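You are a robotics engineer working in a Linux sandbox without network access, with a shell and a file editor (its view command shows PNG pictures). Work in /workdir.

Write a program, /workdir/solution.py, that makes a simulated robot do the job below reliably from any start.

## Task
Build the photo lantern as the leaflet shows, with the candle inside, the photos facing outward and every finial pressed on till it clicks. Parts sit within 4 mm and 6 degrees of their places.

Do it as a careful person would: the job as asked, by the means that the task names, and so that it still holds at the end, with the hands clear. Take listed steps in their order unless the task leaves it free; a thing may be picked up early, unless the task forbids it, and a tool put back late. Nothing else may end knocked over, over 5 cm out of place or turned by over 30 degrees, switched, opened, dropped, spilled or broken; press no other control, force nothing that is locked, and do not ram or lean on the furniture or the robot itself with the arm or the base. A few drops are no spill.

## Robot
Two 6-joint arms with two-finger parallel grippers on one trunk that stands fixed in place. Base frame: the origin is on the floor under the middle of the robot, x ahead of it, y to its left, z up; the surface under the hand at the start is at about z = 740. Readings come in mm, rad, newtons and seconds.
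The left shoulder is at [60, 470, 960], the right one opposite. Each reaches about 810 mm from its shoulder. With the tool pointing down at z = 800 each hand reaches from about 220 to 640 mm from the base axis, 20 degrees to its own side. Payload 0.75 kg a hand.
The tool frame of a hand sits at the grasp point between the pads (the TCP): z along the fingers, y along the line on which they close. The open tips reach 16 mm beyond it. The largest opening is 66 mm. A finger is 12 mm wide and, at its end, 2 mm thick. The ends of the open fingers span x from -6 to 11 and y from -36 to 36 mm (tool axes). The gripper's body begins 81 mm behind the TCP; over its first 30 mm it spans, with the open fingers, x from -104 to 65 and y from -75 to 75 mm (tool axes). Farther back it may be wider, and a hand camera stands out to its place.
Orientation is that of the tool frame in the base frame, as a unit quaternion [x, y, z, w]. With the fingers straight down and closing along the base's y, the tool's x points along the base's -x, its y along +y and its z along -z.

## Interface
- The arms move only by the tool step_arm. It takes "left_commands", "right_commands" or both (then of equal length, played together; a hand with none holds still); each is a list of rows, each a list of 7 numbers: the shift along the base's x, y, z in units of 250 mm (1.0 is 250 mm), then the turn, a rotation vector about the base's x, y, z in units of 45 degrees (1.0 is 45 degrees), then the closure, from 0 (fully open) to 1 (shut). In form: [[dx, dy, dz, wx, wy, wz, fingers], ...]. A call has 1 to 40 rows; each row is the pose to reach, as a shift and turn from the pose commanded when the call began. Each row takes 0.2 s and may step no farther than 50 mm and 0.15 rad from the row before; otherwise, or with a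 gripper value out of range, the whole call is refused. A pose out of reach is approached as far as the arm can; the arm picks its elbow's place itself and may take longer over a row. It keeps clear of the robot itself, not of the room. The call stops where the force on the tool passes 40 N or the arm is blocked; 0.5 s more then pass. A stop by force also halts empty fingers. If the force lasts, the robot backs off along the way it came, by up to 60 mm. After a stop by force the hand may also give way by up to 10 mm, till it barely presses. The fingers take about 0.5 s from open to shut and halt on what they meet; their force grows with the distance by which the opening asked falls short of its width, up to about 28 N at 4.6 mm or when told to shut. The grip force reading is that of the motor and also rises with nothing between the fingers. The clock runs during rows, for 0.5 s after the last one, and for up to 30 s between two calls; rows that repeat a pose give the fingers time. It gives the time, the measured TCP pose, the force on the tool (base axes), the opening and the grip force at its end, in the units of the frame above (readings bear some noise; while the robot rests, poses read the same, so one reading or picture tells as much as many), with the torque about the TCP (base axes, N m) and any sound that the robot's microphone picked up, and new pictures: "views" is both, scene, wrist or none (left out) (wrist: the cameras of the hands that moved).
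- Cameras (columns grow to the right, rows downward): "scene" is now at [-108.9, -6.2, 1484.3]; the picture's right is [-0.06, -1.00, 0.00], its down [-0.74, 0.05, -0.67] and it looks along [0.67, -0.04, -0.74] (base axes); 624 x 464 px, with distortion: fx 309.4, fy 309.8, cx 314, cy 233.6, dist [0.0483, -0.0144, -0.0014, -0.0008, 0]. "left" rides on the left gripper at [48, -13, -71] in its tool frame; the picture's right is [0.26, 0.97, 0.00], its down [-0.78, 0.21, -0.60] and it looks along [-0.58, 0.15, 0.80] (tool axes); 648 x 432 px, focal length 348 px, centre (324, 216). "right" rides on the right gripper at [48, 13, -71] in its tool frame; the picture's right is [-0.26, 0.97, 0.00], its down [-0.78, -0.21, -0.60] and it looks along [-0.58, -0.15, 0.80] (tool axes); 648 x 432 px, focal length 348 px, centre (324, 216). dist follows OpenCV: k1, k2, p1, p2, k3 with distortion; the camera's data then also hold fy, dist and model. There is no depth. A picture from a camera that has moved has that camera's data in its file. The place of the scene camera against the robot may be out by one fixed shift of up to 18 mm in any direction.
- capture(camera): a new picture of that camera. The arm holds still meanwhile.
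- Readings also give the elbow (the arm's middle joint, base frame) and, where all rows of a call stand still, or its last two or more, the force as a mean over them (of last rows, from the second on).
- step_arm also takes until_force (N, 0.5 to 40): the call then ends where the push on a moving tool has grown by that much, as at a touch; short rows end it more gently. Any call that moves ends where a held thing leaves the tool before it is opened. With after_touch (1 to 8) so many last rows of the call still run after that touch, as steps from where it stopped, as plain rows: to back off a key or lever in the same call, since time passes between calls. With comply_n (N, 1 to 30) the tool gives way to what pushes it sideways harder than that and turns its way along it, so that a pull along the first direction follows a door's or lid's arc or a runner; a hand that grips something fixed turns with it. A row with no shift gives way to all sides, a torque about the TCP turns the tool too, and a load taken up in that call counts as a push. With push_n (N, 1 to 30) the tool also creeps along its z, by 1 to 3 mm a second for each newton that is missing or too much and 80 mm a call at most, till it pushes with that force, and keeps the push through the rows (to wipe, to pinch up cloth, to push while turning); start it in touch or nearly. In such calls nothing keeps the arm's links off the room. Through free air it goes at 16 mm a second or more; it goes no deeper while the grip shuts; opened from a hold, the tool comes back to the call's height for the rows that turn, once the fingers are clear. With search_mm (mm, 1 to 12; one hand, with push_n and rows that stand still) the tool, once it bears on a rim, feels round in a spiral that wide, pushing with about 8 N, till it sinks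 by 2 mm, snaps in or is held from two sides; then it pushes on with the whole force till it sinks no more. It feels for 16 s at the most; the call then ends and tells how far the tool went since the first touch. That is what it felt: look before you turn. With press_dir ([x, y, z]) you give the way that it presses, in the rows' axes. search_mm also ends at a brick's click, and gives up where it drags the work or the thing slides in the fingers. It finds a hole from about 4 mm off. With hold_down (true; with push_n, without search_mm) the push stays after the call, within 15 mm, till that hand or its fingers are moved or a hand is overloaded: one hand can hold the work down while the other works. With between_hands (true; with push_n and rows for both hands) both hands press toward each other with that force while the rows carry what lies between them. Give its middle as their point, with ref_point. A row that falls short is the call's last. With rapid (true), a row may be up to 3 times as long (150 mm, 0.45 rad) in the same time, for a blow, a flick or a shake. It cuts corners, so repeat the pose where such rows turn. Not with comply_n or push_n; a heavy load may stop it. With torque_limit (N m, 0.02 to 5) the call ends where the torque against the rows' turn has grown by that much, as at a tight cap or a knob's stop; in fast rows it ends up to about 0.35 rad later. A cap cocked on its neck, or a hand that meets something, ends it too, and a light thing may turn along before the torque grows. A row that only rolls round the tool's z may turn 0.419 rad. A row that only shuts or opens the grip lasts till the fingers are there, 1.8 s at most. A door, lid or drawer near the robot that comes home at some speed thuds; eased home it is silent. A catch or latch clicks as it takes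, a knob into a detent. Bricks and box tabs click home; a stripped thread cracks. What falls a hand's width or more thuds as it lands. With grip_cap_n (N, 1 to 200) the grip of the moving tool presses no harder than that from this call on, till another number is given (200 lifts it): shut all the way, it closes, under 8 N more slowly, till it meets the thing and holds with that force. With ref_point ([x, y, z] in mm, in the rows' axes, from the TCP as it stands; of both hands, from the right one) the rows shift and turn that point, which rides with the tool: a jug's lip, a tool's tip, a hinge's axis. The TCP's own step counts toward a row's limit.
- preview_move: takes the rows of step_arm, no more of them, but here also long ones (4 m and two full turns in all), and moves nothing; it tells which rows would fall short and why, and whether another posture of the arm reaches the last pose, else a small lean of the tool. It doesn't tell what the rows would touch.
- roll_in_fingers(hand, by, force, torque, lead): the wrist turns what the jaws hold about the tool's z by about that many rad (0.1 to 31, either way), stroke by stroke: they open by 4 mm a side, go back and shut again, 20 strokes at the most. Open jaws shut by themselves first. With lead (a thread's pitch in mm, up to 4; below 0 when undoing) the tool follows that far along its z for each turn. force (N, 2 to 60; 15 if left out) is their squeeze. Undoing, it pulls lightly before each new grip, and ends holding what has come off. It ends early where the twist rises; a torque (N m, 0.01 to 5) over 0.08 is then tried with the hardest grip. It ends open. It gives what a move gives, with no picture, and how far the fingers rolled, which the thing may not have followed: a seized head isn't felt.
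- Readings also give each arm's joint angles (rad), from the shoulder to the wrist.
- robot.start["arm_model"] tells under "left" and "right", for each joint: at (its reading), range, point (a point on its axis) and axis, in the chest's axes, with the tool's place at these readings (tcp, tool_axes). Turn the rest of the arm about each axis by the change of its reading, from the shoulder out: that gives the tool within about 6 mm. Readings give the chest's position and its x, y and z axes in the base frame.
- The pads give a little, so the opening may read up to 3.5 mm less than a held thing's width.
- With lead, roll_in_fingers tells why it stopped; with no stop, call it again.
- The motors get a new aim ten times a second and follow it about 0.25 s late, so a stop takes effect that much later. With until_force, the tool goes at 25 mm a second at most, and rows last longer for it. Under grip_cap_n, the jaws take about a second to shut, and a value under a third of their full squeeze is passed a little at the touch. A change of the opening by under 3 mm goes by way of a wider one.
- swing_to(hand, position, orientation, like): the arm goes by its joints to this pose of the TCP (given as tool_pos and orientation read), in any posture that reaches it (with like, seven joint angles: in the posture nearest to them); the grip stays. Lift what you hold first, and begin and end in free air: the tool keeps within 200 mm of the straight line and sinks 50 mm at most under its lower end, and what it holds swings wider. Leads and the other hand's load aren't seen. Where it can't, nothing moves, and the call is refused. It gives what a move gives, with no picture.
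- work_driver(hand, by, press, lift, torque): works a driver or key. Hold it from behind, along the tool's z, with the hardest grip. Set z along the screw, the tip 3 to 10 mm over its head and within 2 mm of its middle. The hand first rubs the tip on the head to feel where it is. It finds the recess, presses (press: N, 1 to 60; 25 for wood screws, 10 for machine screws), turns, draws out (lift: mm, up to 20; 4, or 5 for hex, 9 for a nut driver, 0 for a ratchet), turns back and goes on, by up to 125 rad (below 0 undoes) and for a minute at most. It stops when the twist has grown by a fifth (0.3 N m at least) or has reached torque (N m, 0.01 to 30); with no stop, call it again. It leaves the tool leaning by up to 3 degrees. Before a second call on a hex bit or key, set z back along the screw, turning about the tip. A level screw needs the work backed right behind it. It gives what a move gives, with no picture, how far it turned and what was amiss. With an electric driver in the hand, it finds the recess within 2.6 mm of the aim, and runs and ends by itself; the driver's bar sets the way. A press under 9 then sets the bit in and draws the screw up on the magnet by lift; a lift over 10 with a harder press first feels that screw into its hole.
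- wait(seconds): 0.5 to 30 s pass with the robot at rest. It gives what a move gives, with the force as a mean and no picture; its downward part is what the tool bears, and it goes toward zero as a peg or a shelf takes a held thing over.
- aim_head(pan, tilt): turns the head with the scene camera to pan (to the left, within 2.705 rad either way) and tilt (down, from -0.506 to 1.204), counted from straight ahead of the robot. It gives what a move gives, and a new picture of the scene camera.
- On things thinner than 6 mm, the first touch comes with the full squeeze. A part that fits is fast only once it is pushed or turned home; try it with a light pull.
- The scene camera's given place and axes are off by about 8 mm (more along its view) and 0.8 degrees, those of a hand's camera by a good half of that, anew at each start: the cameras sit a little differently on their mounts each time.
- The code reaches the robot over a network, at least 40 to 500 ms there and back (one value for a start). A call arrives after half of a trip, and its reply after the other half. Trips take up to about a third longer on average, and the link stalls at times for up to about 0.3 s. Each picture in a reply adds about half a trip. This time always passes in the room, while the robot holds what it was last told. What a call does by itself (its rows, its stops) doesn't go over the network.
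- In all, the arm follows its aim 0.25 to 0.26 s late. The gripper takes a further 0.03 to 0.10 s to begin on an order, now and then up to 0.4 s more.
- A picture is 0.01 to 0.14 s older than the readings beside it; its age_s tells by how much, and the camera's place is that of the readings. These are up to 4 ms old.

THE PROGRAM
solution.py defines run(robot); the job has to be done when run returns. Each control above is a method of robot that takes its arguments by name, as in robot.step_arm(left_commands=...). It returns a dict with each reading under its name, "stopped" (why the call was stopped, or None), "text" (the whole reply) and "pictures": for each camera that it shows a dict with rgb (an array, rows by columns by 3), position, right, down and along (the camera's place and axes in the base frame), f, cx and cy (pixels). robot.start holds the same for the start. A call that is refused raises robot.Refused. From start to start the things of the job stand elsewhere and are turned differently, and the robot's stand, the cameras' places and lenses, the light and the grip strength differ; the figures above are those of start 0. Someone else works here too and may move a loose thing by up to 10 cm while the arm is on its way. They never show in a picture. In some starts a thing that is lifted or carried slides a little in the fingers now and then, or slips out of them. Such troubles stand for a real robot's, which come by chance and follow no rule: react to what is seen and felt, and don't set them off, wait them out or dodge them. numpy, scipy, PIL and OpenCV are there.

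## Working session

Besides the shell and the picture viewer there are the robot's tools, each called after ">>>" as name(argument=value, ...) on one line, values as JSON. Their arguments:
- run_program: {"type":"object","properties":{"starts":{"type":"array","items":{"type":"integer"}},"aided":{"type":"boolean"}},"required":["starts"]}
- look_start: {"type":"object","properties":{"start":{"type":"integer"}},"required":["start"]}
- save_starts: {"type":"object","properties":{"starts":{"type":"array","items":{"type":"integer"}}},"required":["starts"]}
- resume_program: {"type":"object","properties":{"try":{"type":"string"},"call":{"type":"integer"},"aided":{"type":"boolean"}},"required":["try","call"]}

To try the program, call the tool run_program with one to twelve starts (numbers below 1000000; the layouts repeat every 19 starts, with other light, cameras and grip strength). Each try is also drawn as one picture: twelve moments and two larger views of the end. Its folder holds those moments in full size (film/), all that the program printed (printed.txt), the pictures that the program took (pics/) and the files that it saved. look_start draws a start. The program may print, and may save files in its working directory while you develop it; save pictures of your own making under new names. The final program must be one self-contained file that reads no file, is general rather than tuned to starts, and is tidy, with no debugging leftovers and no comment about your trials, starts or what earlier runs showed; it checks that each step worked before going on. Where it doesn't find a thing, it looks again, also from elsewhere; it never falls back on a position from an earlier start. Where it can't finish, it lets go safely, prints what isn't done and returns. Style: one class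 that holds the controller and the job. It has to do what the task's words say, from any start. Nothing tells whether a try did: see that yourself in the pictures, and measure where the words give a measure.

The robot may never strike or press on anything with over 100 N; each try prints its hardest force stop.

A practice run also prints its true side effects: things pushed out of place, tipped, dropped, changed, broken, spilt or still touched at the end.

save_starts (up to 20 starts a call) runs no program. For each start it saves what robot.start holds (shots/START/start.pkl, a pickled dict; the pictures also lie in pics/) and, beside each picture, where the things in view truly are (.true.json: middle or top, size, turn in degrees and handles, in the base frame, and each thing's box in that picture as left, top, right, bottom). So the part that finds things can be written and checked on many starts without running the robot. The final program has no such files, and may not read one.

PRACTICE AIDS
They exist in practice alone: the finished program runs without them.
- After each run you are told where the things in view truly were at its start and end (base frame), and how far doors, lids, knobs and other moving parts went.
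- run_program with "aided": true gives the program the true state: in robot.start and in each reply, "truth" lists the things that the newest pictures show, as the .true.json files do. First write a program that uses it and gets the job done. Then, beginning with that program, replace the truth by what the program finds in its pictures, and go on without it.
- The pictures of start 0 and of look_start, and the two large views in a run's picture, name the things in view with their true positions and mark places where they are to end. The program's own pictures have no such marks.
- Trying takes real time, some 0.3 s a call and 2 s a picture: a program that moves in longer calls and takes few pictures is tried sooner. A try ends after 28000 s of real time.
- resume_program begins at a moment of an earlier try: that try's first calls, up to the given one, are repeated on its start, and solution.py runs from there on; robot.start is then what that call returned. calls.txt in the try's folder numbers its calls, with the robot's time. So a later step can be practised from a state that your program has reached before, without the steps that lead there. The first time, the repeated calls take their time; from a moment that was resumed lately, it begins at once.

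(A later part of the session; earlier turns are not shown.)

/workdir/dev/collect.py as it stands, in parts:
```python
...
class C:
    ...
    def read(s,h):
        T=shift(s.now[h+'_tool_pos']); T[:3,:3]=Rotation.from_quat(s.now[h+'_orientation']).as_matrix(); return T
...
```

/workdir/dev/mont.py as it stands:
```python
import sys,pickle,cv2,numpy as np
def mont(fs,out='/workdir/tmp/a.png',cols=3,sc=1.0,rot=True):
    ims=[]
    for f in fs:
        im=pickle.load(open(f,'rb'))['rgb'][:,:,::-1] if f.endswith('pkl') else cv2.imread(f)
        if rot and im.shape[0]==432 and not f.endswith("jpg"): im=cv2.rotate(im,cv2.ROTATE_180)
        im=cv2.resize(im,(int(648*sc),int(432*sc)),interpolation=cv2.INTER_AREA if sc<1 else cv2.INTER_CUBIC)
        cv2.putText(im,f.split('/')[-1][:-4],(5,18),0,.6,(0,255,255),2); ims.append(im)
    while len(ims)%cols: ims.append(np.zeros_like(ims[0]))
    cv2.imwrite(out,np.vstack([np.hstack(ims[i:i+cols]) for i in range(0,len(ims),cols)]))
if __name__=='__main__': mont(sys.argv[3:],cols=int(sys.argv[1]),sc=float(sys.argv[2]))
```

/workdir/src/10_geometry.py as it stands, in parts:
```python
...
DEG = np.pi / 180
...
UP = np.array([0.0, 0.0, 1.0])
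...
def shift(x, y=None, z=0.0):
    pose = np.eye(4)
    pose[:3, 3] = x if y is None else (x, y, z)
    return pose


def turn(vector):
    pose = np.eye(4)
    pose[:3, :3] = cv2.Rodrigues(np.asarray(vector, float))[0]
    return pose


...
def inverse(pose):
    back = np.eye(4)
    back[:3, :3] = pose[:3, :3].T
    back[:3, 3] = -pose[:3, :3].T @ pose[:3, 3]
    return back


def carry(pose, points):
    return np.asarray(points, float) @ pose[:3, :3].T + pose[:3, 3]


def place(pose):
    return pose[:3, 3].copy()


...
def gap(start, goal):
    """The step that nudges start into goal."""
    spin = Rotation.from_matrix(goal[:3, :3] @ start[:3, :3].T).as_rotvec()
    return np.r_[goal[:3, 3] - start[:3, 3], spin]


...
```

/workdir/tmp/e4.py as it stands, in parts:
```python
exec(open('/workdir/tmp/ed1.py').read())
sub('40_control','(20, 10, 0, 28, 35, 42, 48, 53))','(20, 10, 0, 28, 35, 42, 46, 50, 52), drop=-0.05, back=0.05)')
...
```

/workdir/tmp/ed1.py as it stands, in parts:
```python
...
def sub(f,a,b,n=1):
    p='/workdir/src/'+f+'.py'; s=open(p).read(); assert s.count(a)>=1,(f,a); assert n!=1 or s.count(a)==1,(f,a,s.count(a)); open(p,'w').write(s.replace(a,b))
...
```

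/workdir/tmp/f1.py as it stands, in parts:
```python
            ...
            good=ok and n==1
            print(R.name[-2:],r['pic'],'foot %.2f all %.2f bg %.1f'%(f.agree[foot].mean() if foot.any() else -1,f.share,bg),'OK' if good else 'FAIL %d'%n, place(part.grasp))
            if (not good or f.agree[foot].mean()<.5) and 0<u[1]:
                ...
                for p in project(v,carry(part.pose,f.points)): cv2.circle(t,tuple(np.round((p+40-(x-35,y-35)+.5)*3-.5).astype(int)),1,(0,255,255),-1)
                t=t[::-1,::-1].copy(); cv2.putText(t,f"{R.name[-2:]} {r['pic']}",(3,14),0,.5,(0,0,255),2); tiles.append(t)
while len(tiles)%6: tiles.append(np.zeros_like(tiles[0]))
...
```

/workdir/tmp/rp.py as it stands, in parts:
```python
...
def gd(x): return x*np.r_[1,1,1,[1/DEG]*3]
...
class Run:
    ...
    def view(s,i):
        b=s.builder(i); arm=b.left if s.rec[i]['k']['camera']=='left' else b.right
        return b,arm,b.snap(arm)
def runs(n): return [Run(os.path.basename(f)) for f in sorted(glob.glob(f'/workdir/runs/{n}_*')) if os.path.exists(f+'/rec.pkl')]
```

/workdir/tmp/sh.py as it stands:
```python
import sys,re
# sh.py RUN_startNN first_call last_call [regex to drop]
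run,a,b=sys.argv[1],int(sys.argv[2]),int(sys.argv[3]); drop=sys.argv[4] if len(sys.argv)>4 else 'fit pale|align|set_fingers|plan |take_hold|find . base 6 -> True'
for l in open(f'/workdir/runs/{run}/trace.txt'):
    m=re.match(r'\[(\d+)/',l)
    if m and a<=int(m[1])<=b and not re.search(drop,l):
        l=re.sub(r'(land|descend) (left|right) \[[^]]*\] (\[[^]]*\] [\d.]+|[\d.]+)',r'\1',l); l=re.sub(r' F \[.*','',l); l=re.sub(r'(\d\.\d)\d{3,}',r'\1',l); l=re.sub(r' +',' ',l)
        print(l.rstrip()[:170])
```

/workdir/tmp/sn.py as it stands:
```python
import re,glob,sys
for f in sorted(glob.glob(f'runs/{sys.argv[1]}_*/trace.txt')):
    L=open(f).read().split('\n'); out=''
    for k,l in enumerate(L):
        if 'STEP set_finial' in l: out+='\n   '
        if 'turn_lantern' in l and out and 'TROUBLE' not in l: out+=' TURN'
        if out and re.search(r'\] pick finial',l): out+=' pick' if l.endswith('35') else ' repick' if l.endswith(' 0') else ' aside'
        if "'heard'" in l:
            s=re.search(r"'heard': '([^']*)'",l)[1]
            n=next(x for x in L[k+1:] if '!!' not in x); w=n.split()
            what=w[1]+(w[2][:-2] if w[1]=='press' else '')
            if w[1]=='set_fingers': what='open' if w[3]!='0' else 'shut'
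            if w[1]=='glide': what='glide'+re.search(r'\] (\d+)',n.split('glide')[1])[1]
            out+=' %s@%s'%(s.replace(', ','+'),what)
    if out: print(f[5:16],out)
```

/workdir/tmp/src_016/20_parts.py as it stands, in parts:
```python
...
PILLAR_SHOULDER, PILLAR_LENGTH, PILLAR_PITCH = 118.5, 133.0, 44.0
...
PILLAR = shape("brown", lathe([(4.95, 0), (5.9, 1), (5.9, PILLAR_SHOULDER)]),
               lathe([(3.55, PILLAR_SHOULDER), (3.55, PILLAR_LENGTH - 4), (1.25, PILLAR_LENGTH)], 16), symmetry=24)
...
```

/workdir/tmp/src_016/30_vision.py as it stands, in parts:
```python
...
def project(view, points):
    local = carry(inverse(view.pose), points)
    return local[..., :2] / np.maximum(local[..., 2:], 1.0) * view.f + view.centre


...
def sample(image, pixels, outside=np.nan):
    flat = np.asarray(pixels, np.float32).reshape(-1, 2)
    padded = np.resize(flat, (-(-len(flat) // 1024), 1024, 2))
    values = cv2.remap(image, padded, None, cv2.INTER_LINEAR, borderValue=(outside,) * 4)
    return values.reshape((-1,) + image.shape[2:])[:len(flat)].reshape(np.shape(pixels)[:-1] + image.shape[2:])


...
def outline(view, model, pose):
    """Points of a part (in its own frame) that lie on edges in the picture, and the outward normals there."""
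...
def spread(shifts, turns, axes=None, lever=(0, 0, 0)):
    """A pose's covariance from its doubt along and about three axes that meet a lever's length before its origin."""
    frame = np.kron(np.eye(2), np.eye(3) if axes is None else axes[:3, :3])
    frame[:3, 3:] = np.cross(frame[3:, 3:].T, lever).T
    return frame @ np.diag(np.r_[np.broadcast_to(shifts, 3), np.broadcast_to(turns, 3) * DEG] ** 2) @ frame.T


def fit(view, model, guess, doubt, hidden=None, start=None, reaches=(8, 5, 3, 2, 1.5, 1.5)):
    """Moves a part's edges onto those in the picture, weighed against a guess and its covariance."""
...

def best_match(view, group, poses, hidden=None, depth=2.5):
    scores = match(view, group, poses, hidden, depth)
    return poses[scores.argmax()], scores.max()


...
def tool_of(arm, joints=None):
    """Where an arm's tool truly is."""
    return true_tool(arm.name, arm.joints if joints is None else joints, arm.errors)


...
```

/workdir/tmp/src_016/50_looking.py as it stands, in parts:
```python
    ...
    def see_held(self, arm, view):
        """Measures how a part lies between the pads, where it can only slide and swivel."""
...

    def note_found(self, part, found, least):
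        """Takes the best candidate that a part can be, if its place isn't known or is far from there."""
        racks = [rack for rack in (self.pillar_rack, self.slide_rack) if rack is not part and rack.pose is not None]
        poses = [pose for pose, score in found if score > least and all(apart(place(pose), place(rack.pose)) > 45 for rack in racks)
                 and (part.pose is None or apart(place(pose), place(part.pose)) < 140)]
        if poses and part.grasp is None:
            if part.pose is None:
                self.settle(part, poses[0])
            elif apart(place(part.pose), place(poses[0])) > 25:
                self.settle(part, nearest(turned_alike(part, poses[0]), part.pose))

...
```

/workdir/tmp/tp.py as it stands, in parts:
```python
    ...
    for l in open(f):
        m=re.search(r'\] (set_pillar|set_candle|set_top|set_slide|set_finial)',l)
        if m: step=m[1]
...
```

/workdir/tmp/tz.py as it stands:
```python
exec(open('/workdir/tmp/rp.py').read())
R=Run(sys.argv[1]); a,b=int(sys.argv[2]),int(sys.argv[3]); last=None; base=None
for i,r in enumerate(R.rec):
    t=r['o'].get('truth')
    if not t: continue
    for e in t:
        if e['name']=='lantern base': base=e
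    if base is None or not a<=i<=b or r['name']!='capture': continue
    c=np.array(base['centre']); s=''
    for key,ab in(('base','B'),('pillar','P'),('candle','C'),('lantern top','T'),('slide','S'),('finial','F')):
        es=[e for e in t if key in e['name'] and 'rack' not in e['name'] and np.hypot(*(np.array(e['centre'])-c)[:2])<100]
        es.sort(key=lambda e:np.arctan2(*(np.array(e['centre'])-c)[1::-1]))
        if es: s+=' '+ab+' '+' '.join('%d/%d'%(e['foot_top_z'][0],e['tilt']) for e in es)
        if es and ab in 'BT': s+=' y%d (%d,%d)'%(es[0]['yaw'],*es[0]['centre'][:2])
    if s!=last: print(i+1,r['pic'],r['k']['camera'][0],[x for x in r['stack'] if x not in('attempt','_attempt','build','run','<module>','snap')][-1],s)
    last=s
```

```bash
cd /workdir && for s in 34 38 40 42 47 49 52; do echo $s $(grep -h "glide left .* 16 \[" runs/016_start$s/trace.txt | sed 's/.*-> \[//; s/\] F.*//' | awk '{printf "(%s %s %s|%s) ", $1,$2,$3,$6}'); done; python3 tmp/sh.py 016_start38 388 418 'align|set_fingers|plan |take_hold|find . base 6 -> True' | cut -c1-150
```

```text
34 (-2.6 0.5 -1.4|-1.1) (-0.7 -0.7 -2.8|-0.7) (-2.9 0. -0.2|-1.4) (-2.8 -0.3 -1.6|-1.) (-2.8 -0.6 -0.4|-1.2) (0.9 0.6 -0.7|0.8) (-1.4 -0.7 -3.2|-1.1)
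38 (-2.4 -0.4 -0.5|-1.2) (-2.4 -2.4 -1.6|-0.9) (-3.9 -2. -0.7|-1.3) (-2.8 -3.1 -2.3|-1.1) (-6.1 -1.6 0.3|-1.6) (-3.1 -3.7 -2.|-0.9) (2.1 2.5 0.|1.8) (-1.8 -2.4 -3.4|-0.9) (-2.4 -1.3 -1.|-1.2)
40 (0.7 0.1 -1.2|-0.6) (-0.3 -1.3 -1.5|-1.) (-3.3 -0.5 -2.4|-1.5) (-2.2 -2.3 -2.4|-0.6) (-2.7 -2.2 -2.4|-0.7) (-2.5 -2.4 -1.5|-0.7)
42 (-1.2 -2. -1.4|-0.8) (-2.3 -1.5 -1.7|-1.) (-3.1 -2. -1.7|-1.3) (-2.9 -3.9 -2.|-1.3) (-3.5 -0.8 -0.5|-1.)
47 (-0.4 0.7 -2.3|-0.4) (-2.2 -1.1 -0.9|-1.3)
49 (-2.8 -0.2 -0.6|-0.9) (-2.4 -1.7 -1.2|-1.1) (-1.5 -2.7 -2.9|-0.9) (-4.8 -2.4 0.1|-1.6) (-3.7 -3.4 -0.7|-1.4) (-3.6 -2.2 -1.9|-1.2) (-2.5 -1.7 -1.5|-1.4)
52 (-1.4 -1.5 -0.4|-0.7) (-2.4 -0.4 -0.4|-1.2) (0.4 -0.8 -1.5|-1.2) (0.5 -0.6 -1.3|-0.6) (-0.4 -0.9 -1.6|-0.7) (-0.2 -1.6 -1.1|-0.8) (-0.1 0.9 -1.8|0.8) (-1. 1.2 -0.|1.1) (0.8 -1.4 -1.1|-0.5) (-2. 0.5 -1.|-1.4)
[388/83] land -> [-1.2 -0.8 1.4] miss [-1.2 -0.8 -1.1]
[389/83] land -> [-0.6 0.1 2.8] miss [-0.6 0.1 0.3]
[390/83] descend -> [-1. -0.3 -3.8] q3 1.28
[390/83] feel_for right [ 70.8 -0.3 115.6] [281.5 6.4 868.8] . . 4 5 -> True
[391/83] lower_slide right
[392/83] glide right [292.6 33.4 978.6] 5 [0. 0. 0.] -> [-0.2 -0.5 -0.6 -0.4 0.3 -0.1]
[393/83] glide right [292.6 33.4 899.6] 8 [0. 0. 0.] -> [-0.8 -1.1 -2.7 -0.5 0.4 0. ]
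[394/84] fit pale share 0.97 n 65 [ 1.2 -1. 1.9 -0. 0.2 -0.1] at [359.6 5.2 740.2]
[394/84] watch base 862.8 -> [-2.7 0.6 15.5 0.1 0.7 -0. ]
[395/84] glide right [292.6 33.4 923.6] 8 [0. 0. 0.] -> [ 0.4 -0.6 1.7 -0.2 0.2 -0.4]
[396/84] glide right [292.6 33.4 899.6] 8 [0. 0. 0.] -> [-0.5 -1.6 -2.5 -0.5 -0.1 0.1]
[397/85] fit pale share 0.97 n 66 [ 1.2 -1.1 2. -0.1 0.2 -0.1] at [359.6 5.2 740.3]
[397/85] watch base 862.8 -> [-2.8 -0.7 15.2 -0.3 0.5 -0.1]
[398/85] glide right [292.6 33.4 923.6] 8 [0. 0. 0.] -> [-0.6 -1. 2.3 -0.2 0.1 -0. ]
[399/85] glide right [292.6 33.4 899.6] 8 [0. 0. 0.] -> [-1.2 -1.3 -2.6 -0.4 0.3 0.1]
[400/86] fit pale share 0.99 n 67 [ 1.3 -1.2 1.9 -0.1 0.2 -0.1] at [359.7 5. 740.2]
[400/86] watch base 862.8 -> [-2.8 0.8 15.4 0. 0.6 -0.1]
[401/86] glide right [292.6 33.4 923.6] 8 [0. 0. 0.] -> [ 0. -1.3 1.4 -0.4 0.1 -0. ]
[402/86] glide right [292.6 33.4 899.6] 8 [0. 0. 0.] -> [-0.7 -1.5 -2.3 -0.3 0.3 -0.2]
[403/87] fit pale share 0.97 n 66 [ 1.4 -1.1 2. -0.1 0.1 -0.1] at [359.7 5.1 740.3]
[403/87] watch base 862.8 -> [-2.5 0.4 15.1 0.1 0.4 0.2]
[404/87] glide right [292.6 33.4 923.6] 8 [0. 0. 0.] -> [ 0. -1.2 1.5 -0.2 0.1 -0.2]
[405/87] glide right [292.6 33.4 899.6] 8 [0. 0. 0.] -> [-1.1 -1.7 -2.2 -0.5 -0.1 0.3]
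[406/88] fit pale share 0.97 n 66 [ 1.4 -1.2 2. -0.2 0.1 -0.1] at [359.7 5. 740.3]
[406/88] watch base 862.8 -> [-3.1 -0.3 14.9 -0.3 0.5 -0.3]
[407/88] glide right [292.6 33.4 923.6] 8 [0. 0. 0.] -> [-1.3 -1.2 0.2 -0.4 -0. 0.2]
[407/88] TROUBLE RuntimeError("the slide 6 did not go into the base's slot") ['set_slide', 'lower_slide']
[407/88] STEP recover clock 923.9 real 753
[409/88] STEP set_slide clock 925.9 real 756
[409/88] set_slide
[409/88] take_post [ -0. -71. 16.8]
[411/88] travel left [189. 182.4 951.7] -> [ 0.8 -0.4 1.5 0. -0.2 0.2]
[411/88] lower_slide right
[412/88] glide right [292.6 33.4 899.6] 8 [0. 0. 0.] -> [-0.7 -1.6 -2.3 -0.5 -0.1 0. ]
[413/89] fit pale share 0.99 n 68 [ 1.3 -0.8 2.8 0.1 0. 0. ] at [359.7 5.5 741.1]
[413/89] fit green share 0.96 n 88 [-1.6 -0.5 -1.4 -0.2 0.8 0.2] at [291.8 35.8 768.6]
[413/89] watch base 862.8 -> [-1.8 -1.8 13.6 -0.9 0. 0.2]
[414/89] glide right [292.4 33.4 925. ] 8 [0. 0. 0.] -> [-0.6 -0.8 1.3 -0.4 -0.3 -0.3]
[415/89] glide right [292.4 33.4 901. ] 8 [0. 0. 0.] -> [-0.7 -1.2 -2.3 -0.5 -0.1 -0.2]
[416/90] fit pale share 0.99 n 66 [ 1.3 -0.7 2.7 -0. -0.1 0.2] at [359.7 5.5 741. ]
[416/90] fit green share 0.88 n 81 [-0.3 -0. 0.3 0. 0.3 0.4] at [292.9 35.8 770.4]
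[416/90] watch base 862.8 -> [-2.1 -0.7 15.3 -0.5 0.4 0.6]
[417/90] land -> [ 1.8 -2.5 2.9] miss [ 1.8 -2.4 0.4]
[418/90] land -> [ 0.6 -0.1 3.1] miss [ 0.6 -0.1 0.6]
```

```bash
cd /workdir && python3 dev/mont.py 3 0.66 runs/016_start42/v062.jpg runs/016_start34/v12{7,8}.jpg runs/016_start52/v0{17,18}.jpg runs/016_start52/v16{3,4}.jpg runs/016_start38/v157.jpg runs/016_start49/v165.jpg; python3 tmp/sh.py 016_start34 661 671 zz | cut -c1-150;  python3 tmp/sh.py 016_start52 52 59 zz | cut -c1-150
```

```text
[661/126] fit pale share 0.93 n 25 [-0.6 -0. -0.9 -0. 0. -0.1] at [373.8 12.3 863.6]
[661/126] fit pale share 0.92 n 22 [-0.6 -0.1 -0.9 0. 0. -0.2] at [373.8 12.3 863.6]
[661/126] find . top 6 -> True
[661/126] fit gold share 0.78 n 56 [ 0.1 -0.1 0.5 -0.3 0.1 -0.1] at [455.4 20.8 870.1]
[661/126] inspect left finial 5 -> True [ 0.1 -0.1 0.5 -0.3 0.1 -0.1] 0.4
[661/126] STEP set_finial clock 1535.3 real 1362
[661/126] set_finial
[661/126] locate right finial 6
[662/126] travel left [ 300. 470. 1080.] -> [-0.6 -0.1 -1.2 0. 0.2 -0.3]
[663/126] set_fingers right 66.0 -> 65.6
[664/126] travel right [598.7 -64. 821.4] -> [-1.2 0.9 -1.1 -0.1 -0. 0.2]
[665/127] fit gold share 0.94 n 50 [-0.3 0.3 0.1 0. 0. 0. ] at [646.4 -28.4 740.1]
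[665/127] find . finial 6 36 -> True
[665/127] plan . finial 6 . [407.1 87.2 870.5] -> ('right', np.float64(8.63), 'tilt 52', array([ 0.7, 1.2, 0.9, -0.5, 0.3, 0.7]), array([ 1.2, 0.9, 0.
[665/127] plan . finial 6 . [325.5 78.7 870.5] -> ('right', np.float64(8.13), 'tilt 50', array([ 0.7, 1.2, 0.8, -0.4, 0.3, 0.5]), array([ 1.2, 0.5, 1.
[665/127] plan . finial 6 . [421.9 -54. 870.5] -> ('right', np.float64(8.03), 'tilt 50', array([ 0.7, 1.2, 0.8, -0.4, 0.3, 0.5]), array([ 1. , 0.4, 1.
[665/127] plan . finial 6 . [340.4 -62.6 870.5] -> ('right', np.float64(7.81), 'tilt 50', array([ 0.7, 1.2, 0.8, -0.4, 0.3, 0.5]), array([ 0.7, 0.8, 1
[665/127] put_aside finial 6 . .
[665/127] plan . finial 6 . . . 25.0 -> ('right', np.float64(4.94), 'tilt 52', array([ 0.7, 1.2, 0.9, -0.5, 0.3, 0.7]), False)
[665/127] plan . finial 6 . [ 485. -470. 740.] . -> ('right', np.float64(6.44), 'tilt 50', array([ 0.7, 1.2, 0.8, -0.4, 0.3, 0.5]), array([-0.3, 1. , 
[665/127] pick finial 6 . 30
[665/127] take_hold finial 6 .
[666/127] set_fingers right 30 -> 30.0
[667/127] travel right [639.2 -32.5 800.5] -> [ 0.3 -0.3 -0.9 0.2 0.1 -0.2]
[668/128] fit gold share 0.05 n 3 [-0.8 -0. -0. 0. 0. 0. ] at [635.6 -28.4 740. ]
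[668/128] find . finial 6 10 -> False
[668/128] TROUBLE RuntimeError('the finial 6 is not where it was') ['set_finial', 'put_aside', 'pick', 'take_hold']
[668/128] STEP recover clock 1554.3 real 1374
[670/128] travel right [ 300. -470. 1080.] -> [-0.6 -0.9 0.6 0.1 0.2 -0.4]
[671/129] survey -> [('base', 'pale', [374.0, 12.0]), ('top', 'pale', [374.0, 12.0]), ('candle', 'white', [374.0, 12.0]), ('leaflet', 'white', [737.0,
[671/129] STEP set_finial clock 1562.2 real 1381
[671/129] set_finial
[671/129] locate right finial 6
[52/16] glide left [473.4 582.4 827.3] 14 -> [ 0.3 0. 0.9 0. -0.1 0.1]
[52/16] plan . finial 2 . . . -> ('right', np.float64(1.31), 'tilt 20', array([ 1.1, 0.5, 1.9, -0. , 0.3, 0. ]), False)
[52/16] put_aside finial 3 . .
[52/16] plan . finial 3 . . . 25.0 -> ('left', np.float64(1.6), 'tilt 20', array([-1. , 0.6, 1.9, 0.1, 1. , -2.9]), False)
[52/16] locate left finial 3
[53/16] set_fingers left 66.0 -> 66.3
[54/16] travel left [260.3 217.8 838. ] -> [-0.8 -0.6 1.3 0.1 -0.1 -0. ]
[55/17] fit gold share 1.00 n 45 [ 0. -1. -0.4 -0. -0. 0. ] at [273.2 197.8 739.6]
[55/17] find . finial 3 36 -> True
[55/17] plan . finial 3 . . . 25.0 -> ('left', np.float64(1.12), 'tilt 20', array([-1. , 0.6, 1.9, 0.2, 1. , -2.7]), False)
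[55/17] plan . finial 3 . [485. 340. 740.] . -> ('left', np.float64(2.04), 'tilt 20', array([-1. , 0.6, 1.9, 0.2, 1. , -2.7]), array([-0.3, 0.5, 2. , 
[55/17] pick finial 3 . 30
[55/17] take_hold finial 3 .
[56/17] set_fingers left 30 -> 30.1
[58/17] travel left [273.2 196.4 801.2] -> [ 0.8 1.1 -0.9 0. -0.1 0.3]
[59/18] fit gold share 0.09 n 6 [ 0.7 -0.6 0.1 -0. 0. -0. ] at [263.9 197.2 740.1]
[59/18] find . finial 3 10 -> False
[59/18] TROUBLE RuntimeError('the finial 3 is not where it was') ['bring_base', 'put_aside', 'pick', 'take_hold']
[59/18] STEP recover clock 170.5 real 136
```

View /workdir/tmp/a.png

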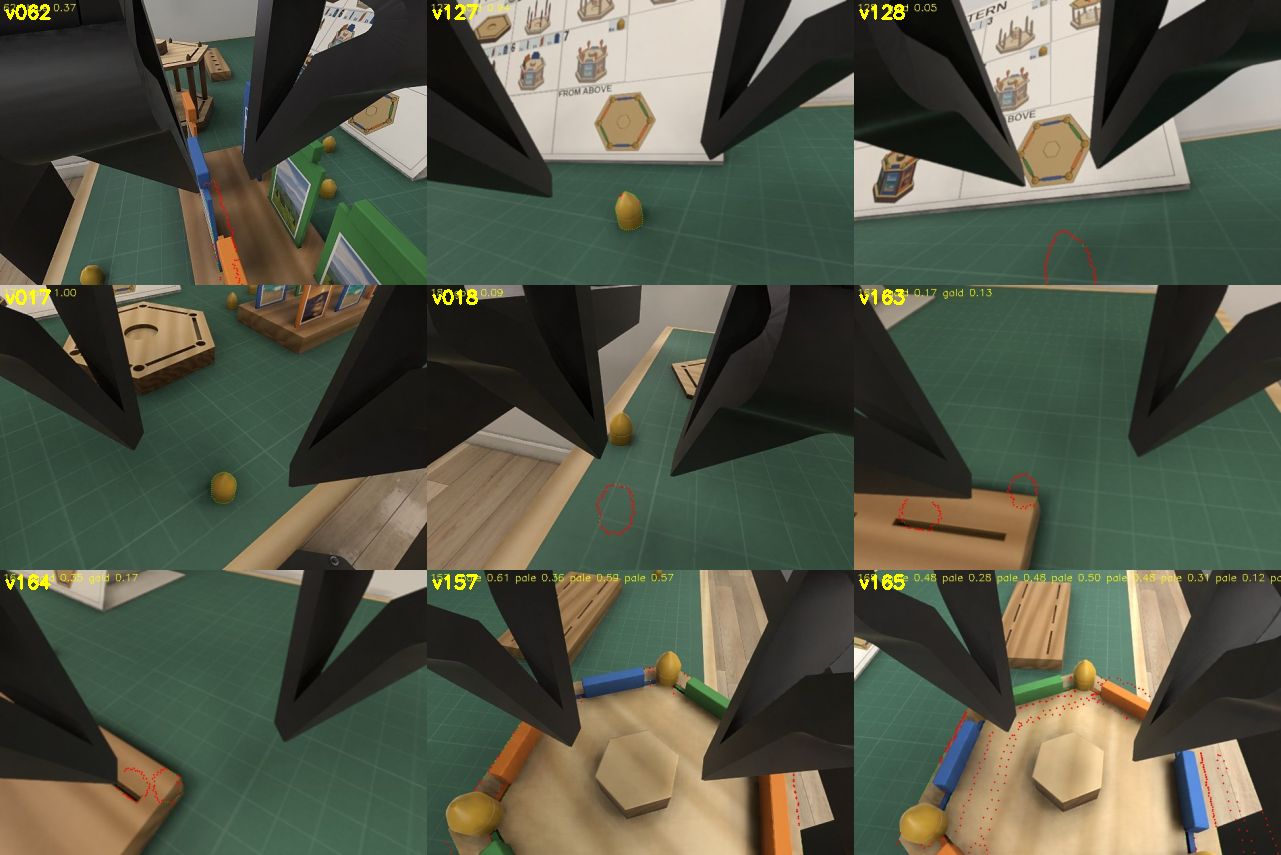

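```bash
cd /workdir
cat tmp/ed1.py; cat > tmp/e1.py <<'E'
exec(open('/workdir/tmp/ed1.py').read())
sub('30_vision','''def best_match(''','''def contrast(view, model, pose, below):
    """How sharply the picture changes all along the part of an outline that lies below a height on the model."""
    points, normals = outline(view, model, pose)
    pixels, normals = project(view, carry(pose, points[points[:, 2] < below])), normals[points[:, 2] < below]
    steps = np.linalg.norm(sample(view.rgb, pixels + 1.2 * normals) - sample(view.rgb, pixels - 1.2 * normals), axis=1)
    return np.log(np.nan_to_num(steps) + 2).mean()


def best_match(''')
sub('50_looking','''    def note_found(''','''    def see_foot(self, arm, view):
        """Measures where the held pillar's foot is; it mirrors what lies round it, so only its edge tells."""
        pillar, tool = arm.held, tool_of(arm)
        if np.isnan(sample(view.light, project(view, place(pillar.pose) + 7 * tool[:3, 0]))):
            return True
        pivot = shift(carry(pillar.pose, PILLAR_SHOULDER * UP))
        starts = [pivot @ turn(tool[:3, 1] * angle) @ inverse(pivot) @ pillar.pose for angle in np.arange(-5, 5.1, 0.2) * DEG]
        start = max(starts, key=lambda pose: contrast(view, PILLAR, pose, 2))
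        found = fit(view, PILLAR, start, spread([0.5, 0.5, 2], [0.6, 2, 0.6], tool), reaches=(3, 2, 1.5, 1.5))
        pillar.pose, pillar.grasp = found.pose, inverse(tool) @ found.pose
        return found.share > 0.6 and found.agree[found.points[:, 2] < 2].mean() > 0.7

    def note_found(''')
E
python3 tmp/e1.py && cat > tmp/f2.py <<'E'
exec(open('/workdir/tmp/rp.py').read())
tiles=[]
for R in runs('016'):
    for i in R.caps:
        r=R.rec[i]
        if 'bring' in r['stack'] and 'set_pillar' in r['stack']:
            b,arm,v=R.view(i); part=arm.held
            b.see_held(arm,v); g0=part.grasp.copy(); t=time.time(); ok=b.see_foot(arm,v); t=time.time()-t
            d=gd(gap(g0,part.grasp))
            f=fit(v,part.model,part.pose,spread(.01,.01),reaches=(1.5,))
            u=project(v,place(part.pose))
            if not ok or np.abs(d[:3]).max()>0.45:
                print(R.name[-2:],r['pic'],ok,'all %.2f'%f.share,d,place(part.grasp),'%.2f'%t)
                if u[1]<0: continue
                im=np.clip(v.rgb[...,::-1],0,255).astype(np.uint8); im=cv2.copyMakeBorder(im,40,40,40,40,0); x,y=np.round(u).astype(int)+40
                t=cv2.resize(im[y-35:y+35,x-35:x+35],None,fx=3,fy=3,interpolation=cv2.INTER_CUBIC)
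                for p in project(v,carry(part.pose,f.points)): cv2.circle(t,tuple(np.round((p+40-(x-35,y-35)+.5)*3-.5).astype(int)),1,(0,255,255),-1)
                t=t[::-1,::-1].copy(); cv2.putText(t,f"{R.name[-2:]} {r['pic']}",(3,14),0,.5,(0,0,255),2); tiles.append(t)
while len(tiles)%6: tiles.append(np.zeros_like(tiles[0]))
cv2.imwrite('tmp/a.png',np.vstack([np.hstack(tiles[i:i+6]) for i in range(0,len(tiles),6)]))
E
python3 tmp/f2.py
```

```text
import re
def sub(f,a,b,n=1):
    p='/workdir/src/'+f+'.py'; s=open(p).read(); assert s.count(a)>=1,(f,a); assert n!=1 or s.count(a)==1,(f,a,s.count(a)); open(p,'w').write(s.replace(a,b))
def setdef(f,name,new,indent='    '):
    p='/workdir/src/'+f+'.py'; s=open(p).read()
    m=re.search(r'^%sdef %s\(.*?(?=\n\n+(?:%s)?(?:def |# -|[A-Zc@])|\Z)'%(indent,name,indent),s,re.S|re.M)
    # the body ends where a line of the same or less indent follows
    lines=s[m.start():].split('\n'); k=1
    while k<len(lines) and (not lines[k].strip() or lines[k].startswith(indent+' ')): k+=1
    while not lines[k-1].strip(): k-=1
    old='\n'.join(lines[:k]); open(p,'w').write(s.replace(old,new.strip('\n')) if new.strip() else s.replace(old+'\n\n',''))
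34 32 True all 0.97 [ 0.06 -0.06 -0.61  0.03  0.19 -0.02] [27.75 -0.35 50.34] 0.11
35 50 True all 0.92 [-1.53  0.23  0.13 -0.15 -0.82 -0.12] [15.48  0.85 81.7 ] 0.09
36 56 True all 0.79 [-1.13  0.2   0.08 -0.11 -0.57  0.03] [14.43  0.14 82.82] 0.09
42 38 True all 0.97 [ 0.09 -0.04 -0.48  0.03  0.18  0.01] [18.86  0.05 71.81] 0.10
42 46 True all 0.94 [-1.62  0.31  0.28 -0.13 -0.85  0.19] [14.06  0.81 83.82] 0.09
43 53 True all 0.88 [-2.53  0.34  0.43 -0.2  -1.33 -0.02] [14.44 -0.05 83.06] 0.09
50 46 True all 0.92 [ 3.73 -0.32 -0.94  0.13  1.63  0.01] [20.67  0.59 75.71] 0.09
50 48 True all 0.94 [ 4.28 -0.4  -1.76  0.19  2.26 -0.03] [31.2   0.35 71.99] 0.09
52 51 True all 0.94 [-1.3   0.32  0.16 -0.15 -0.73  0.19] [14.86  0.64 83.11] 0.09
```

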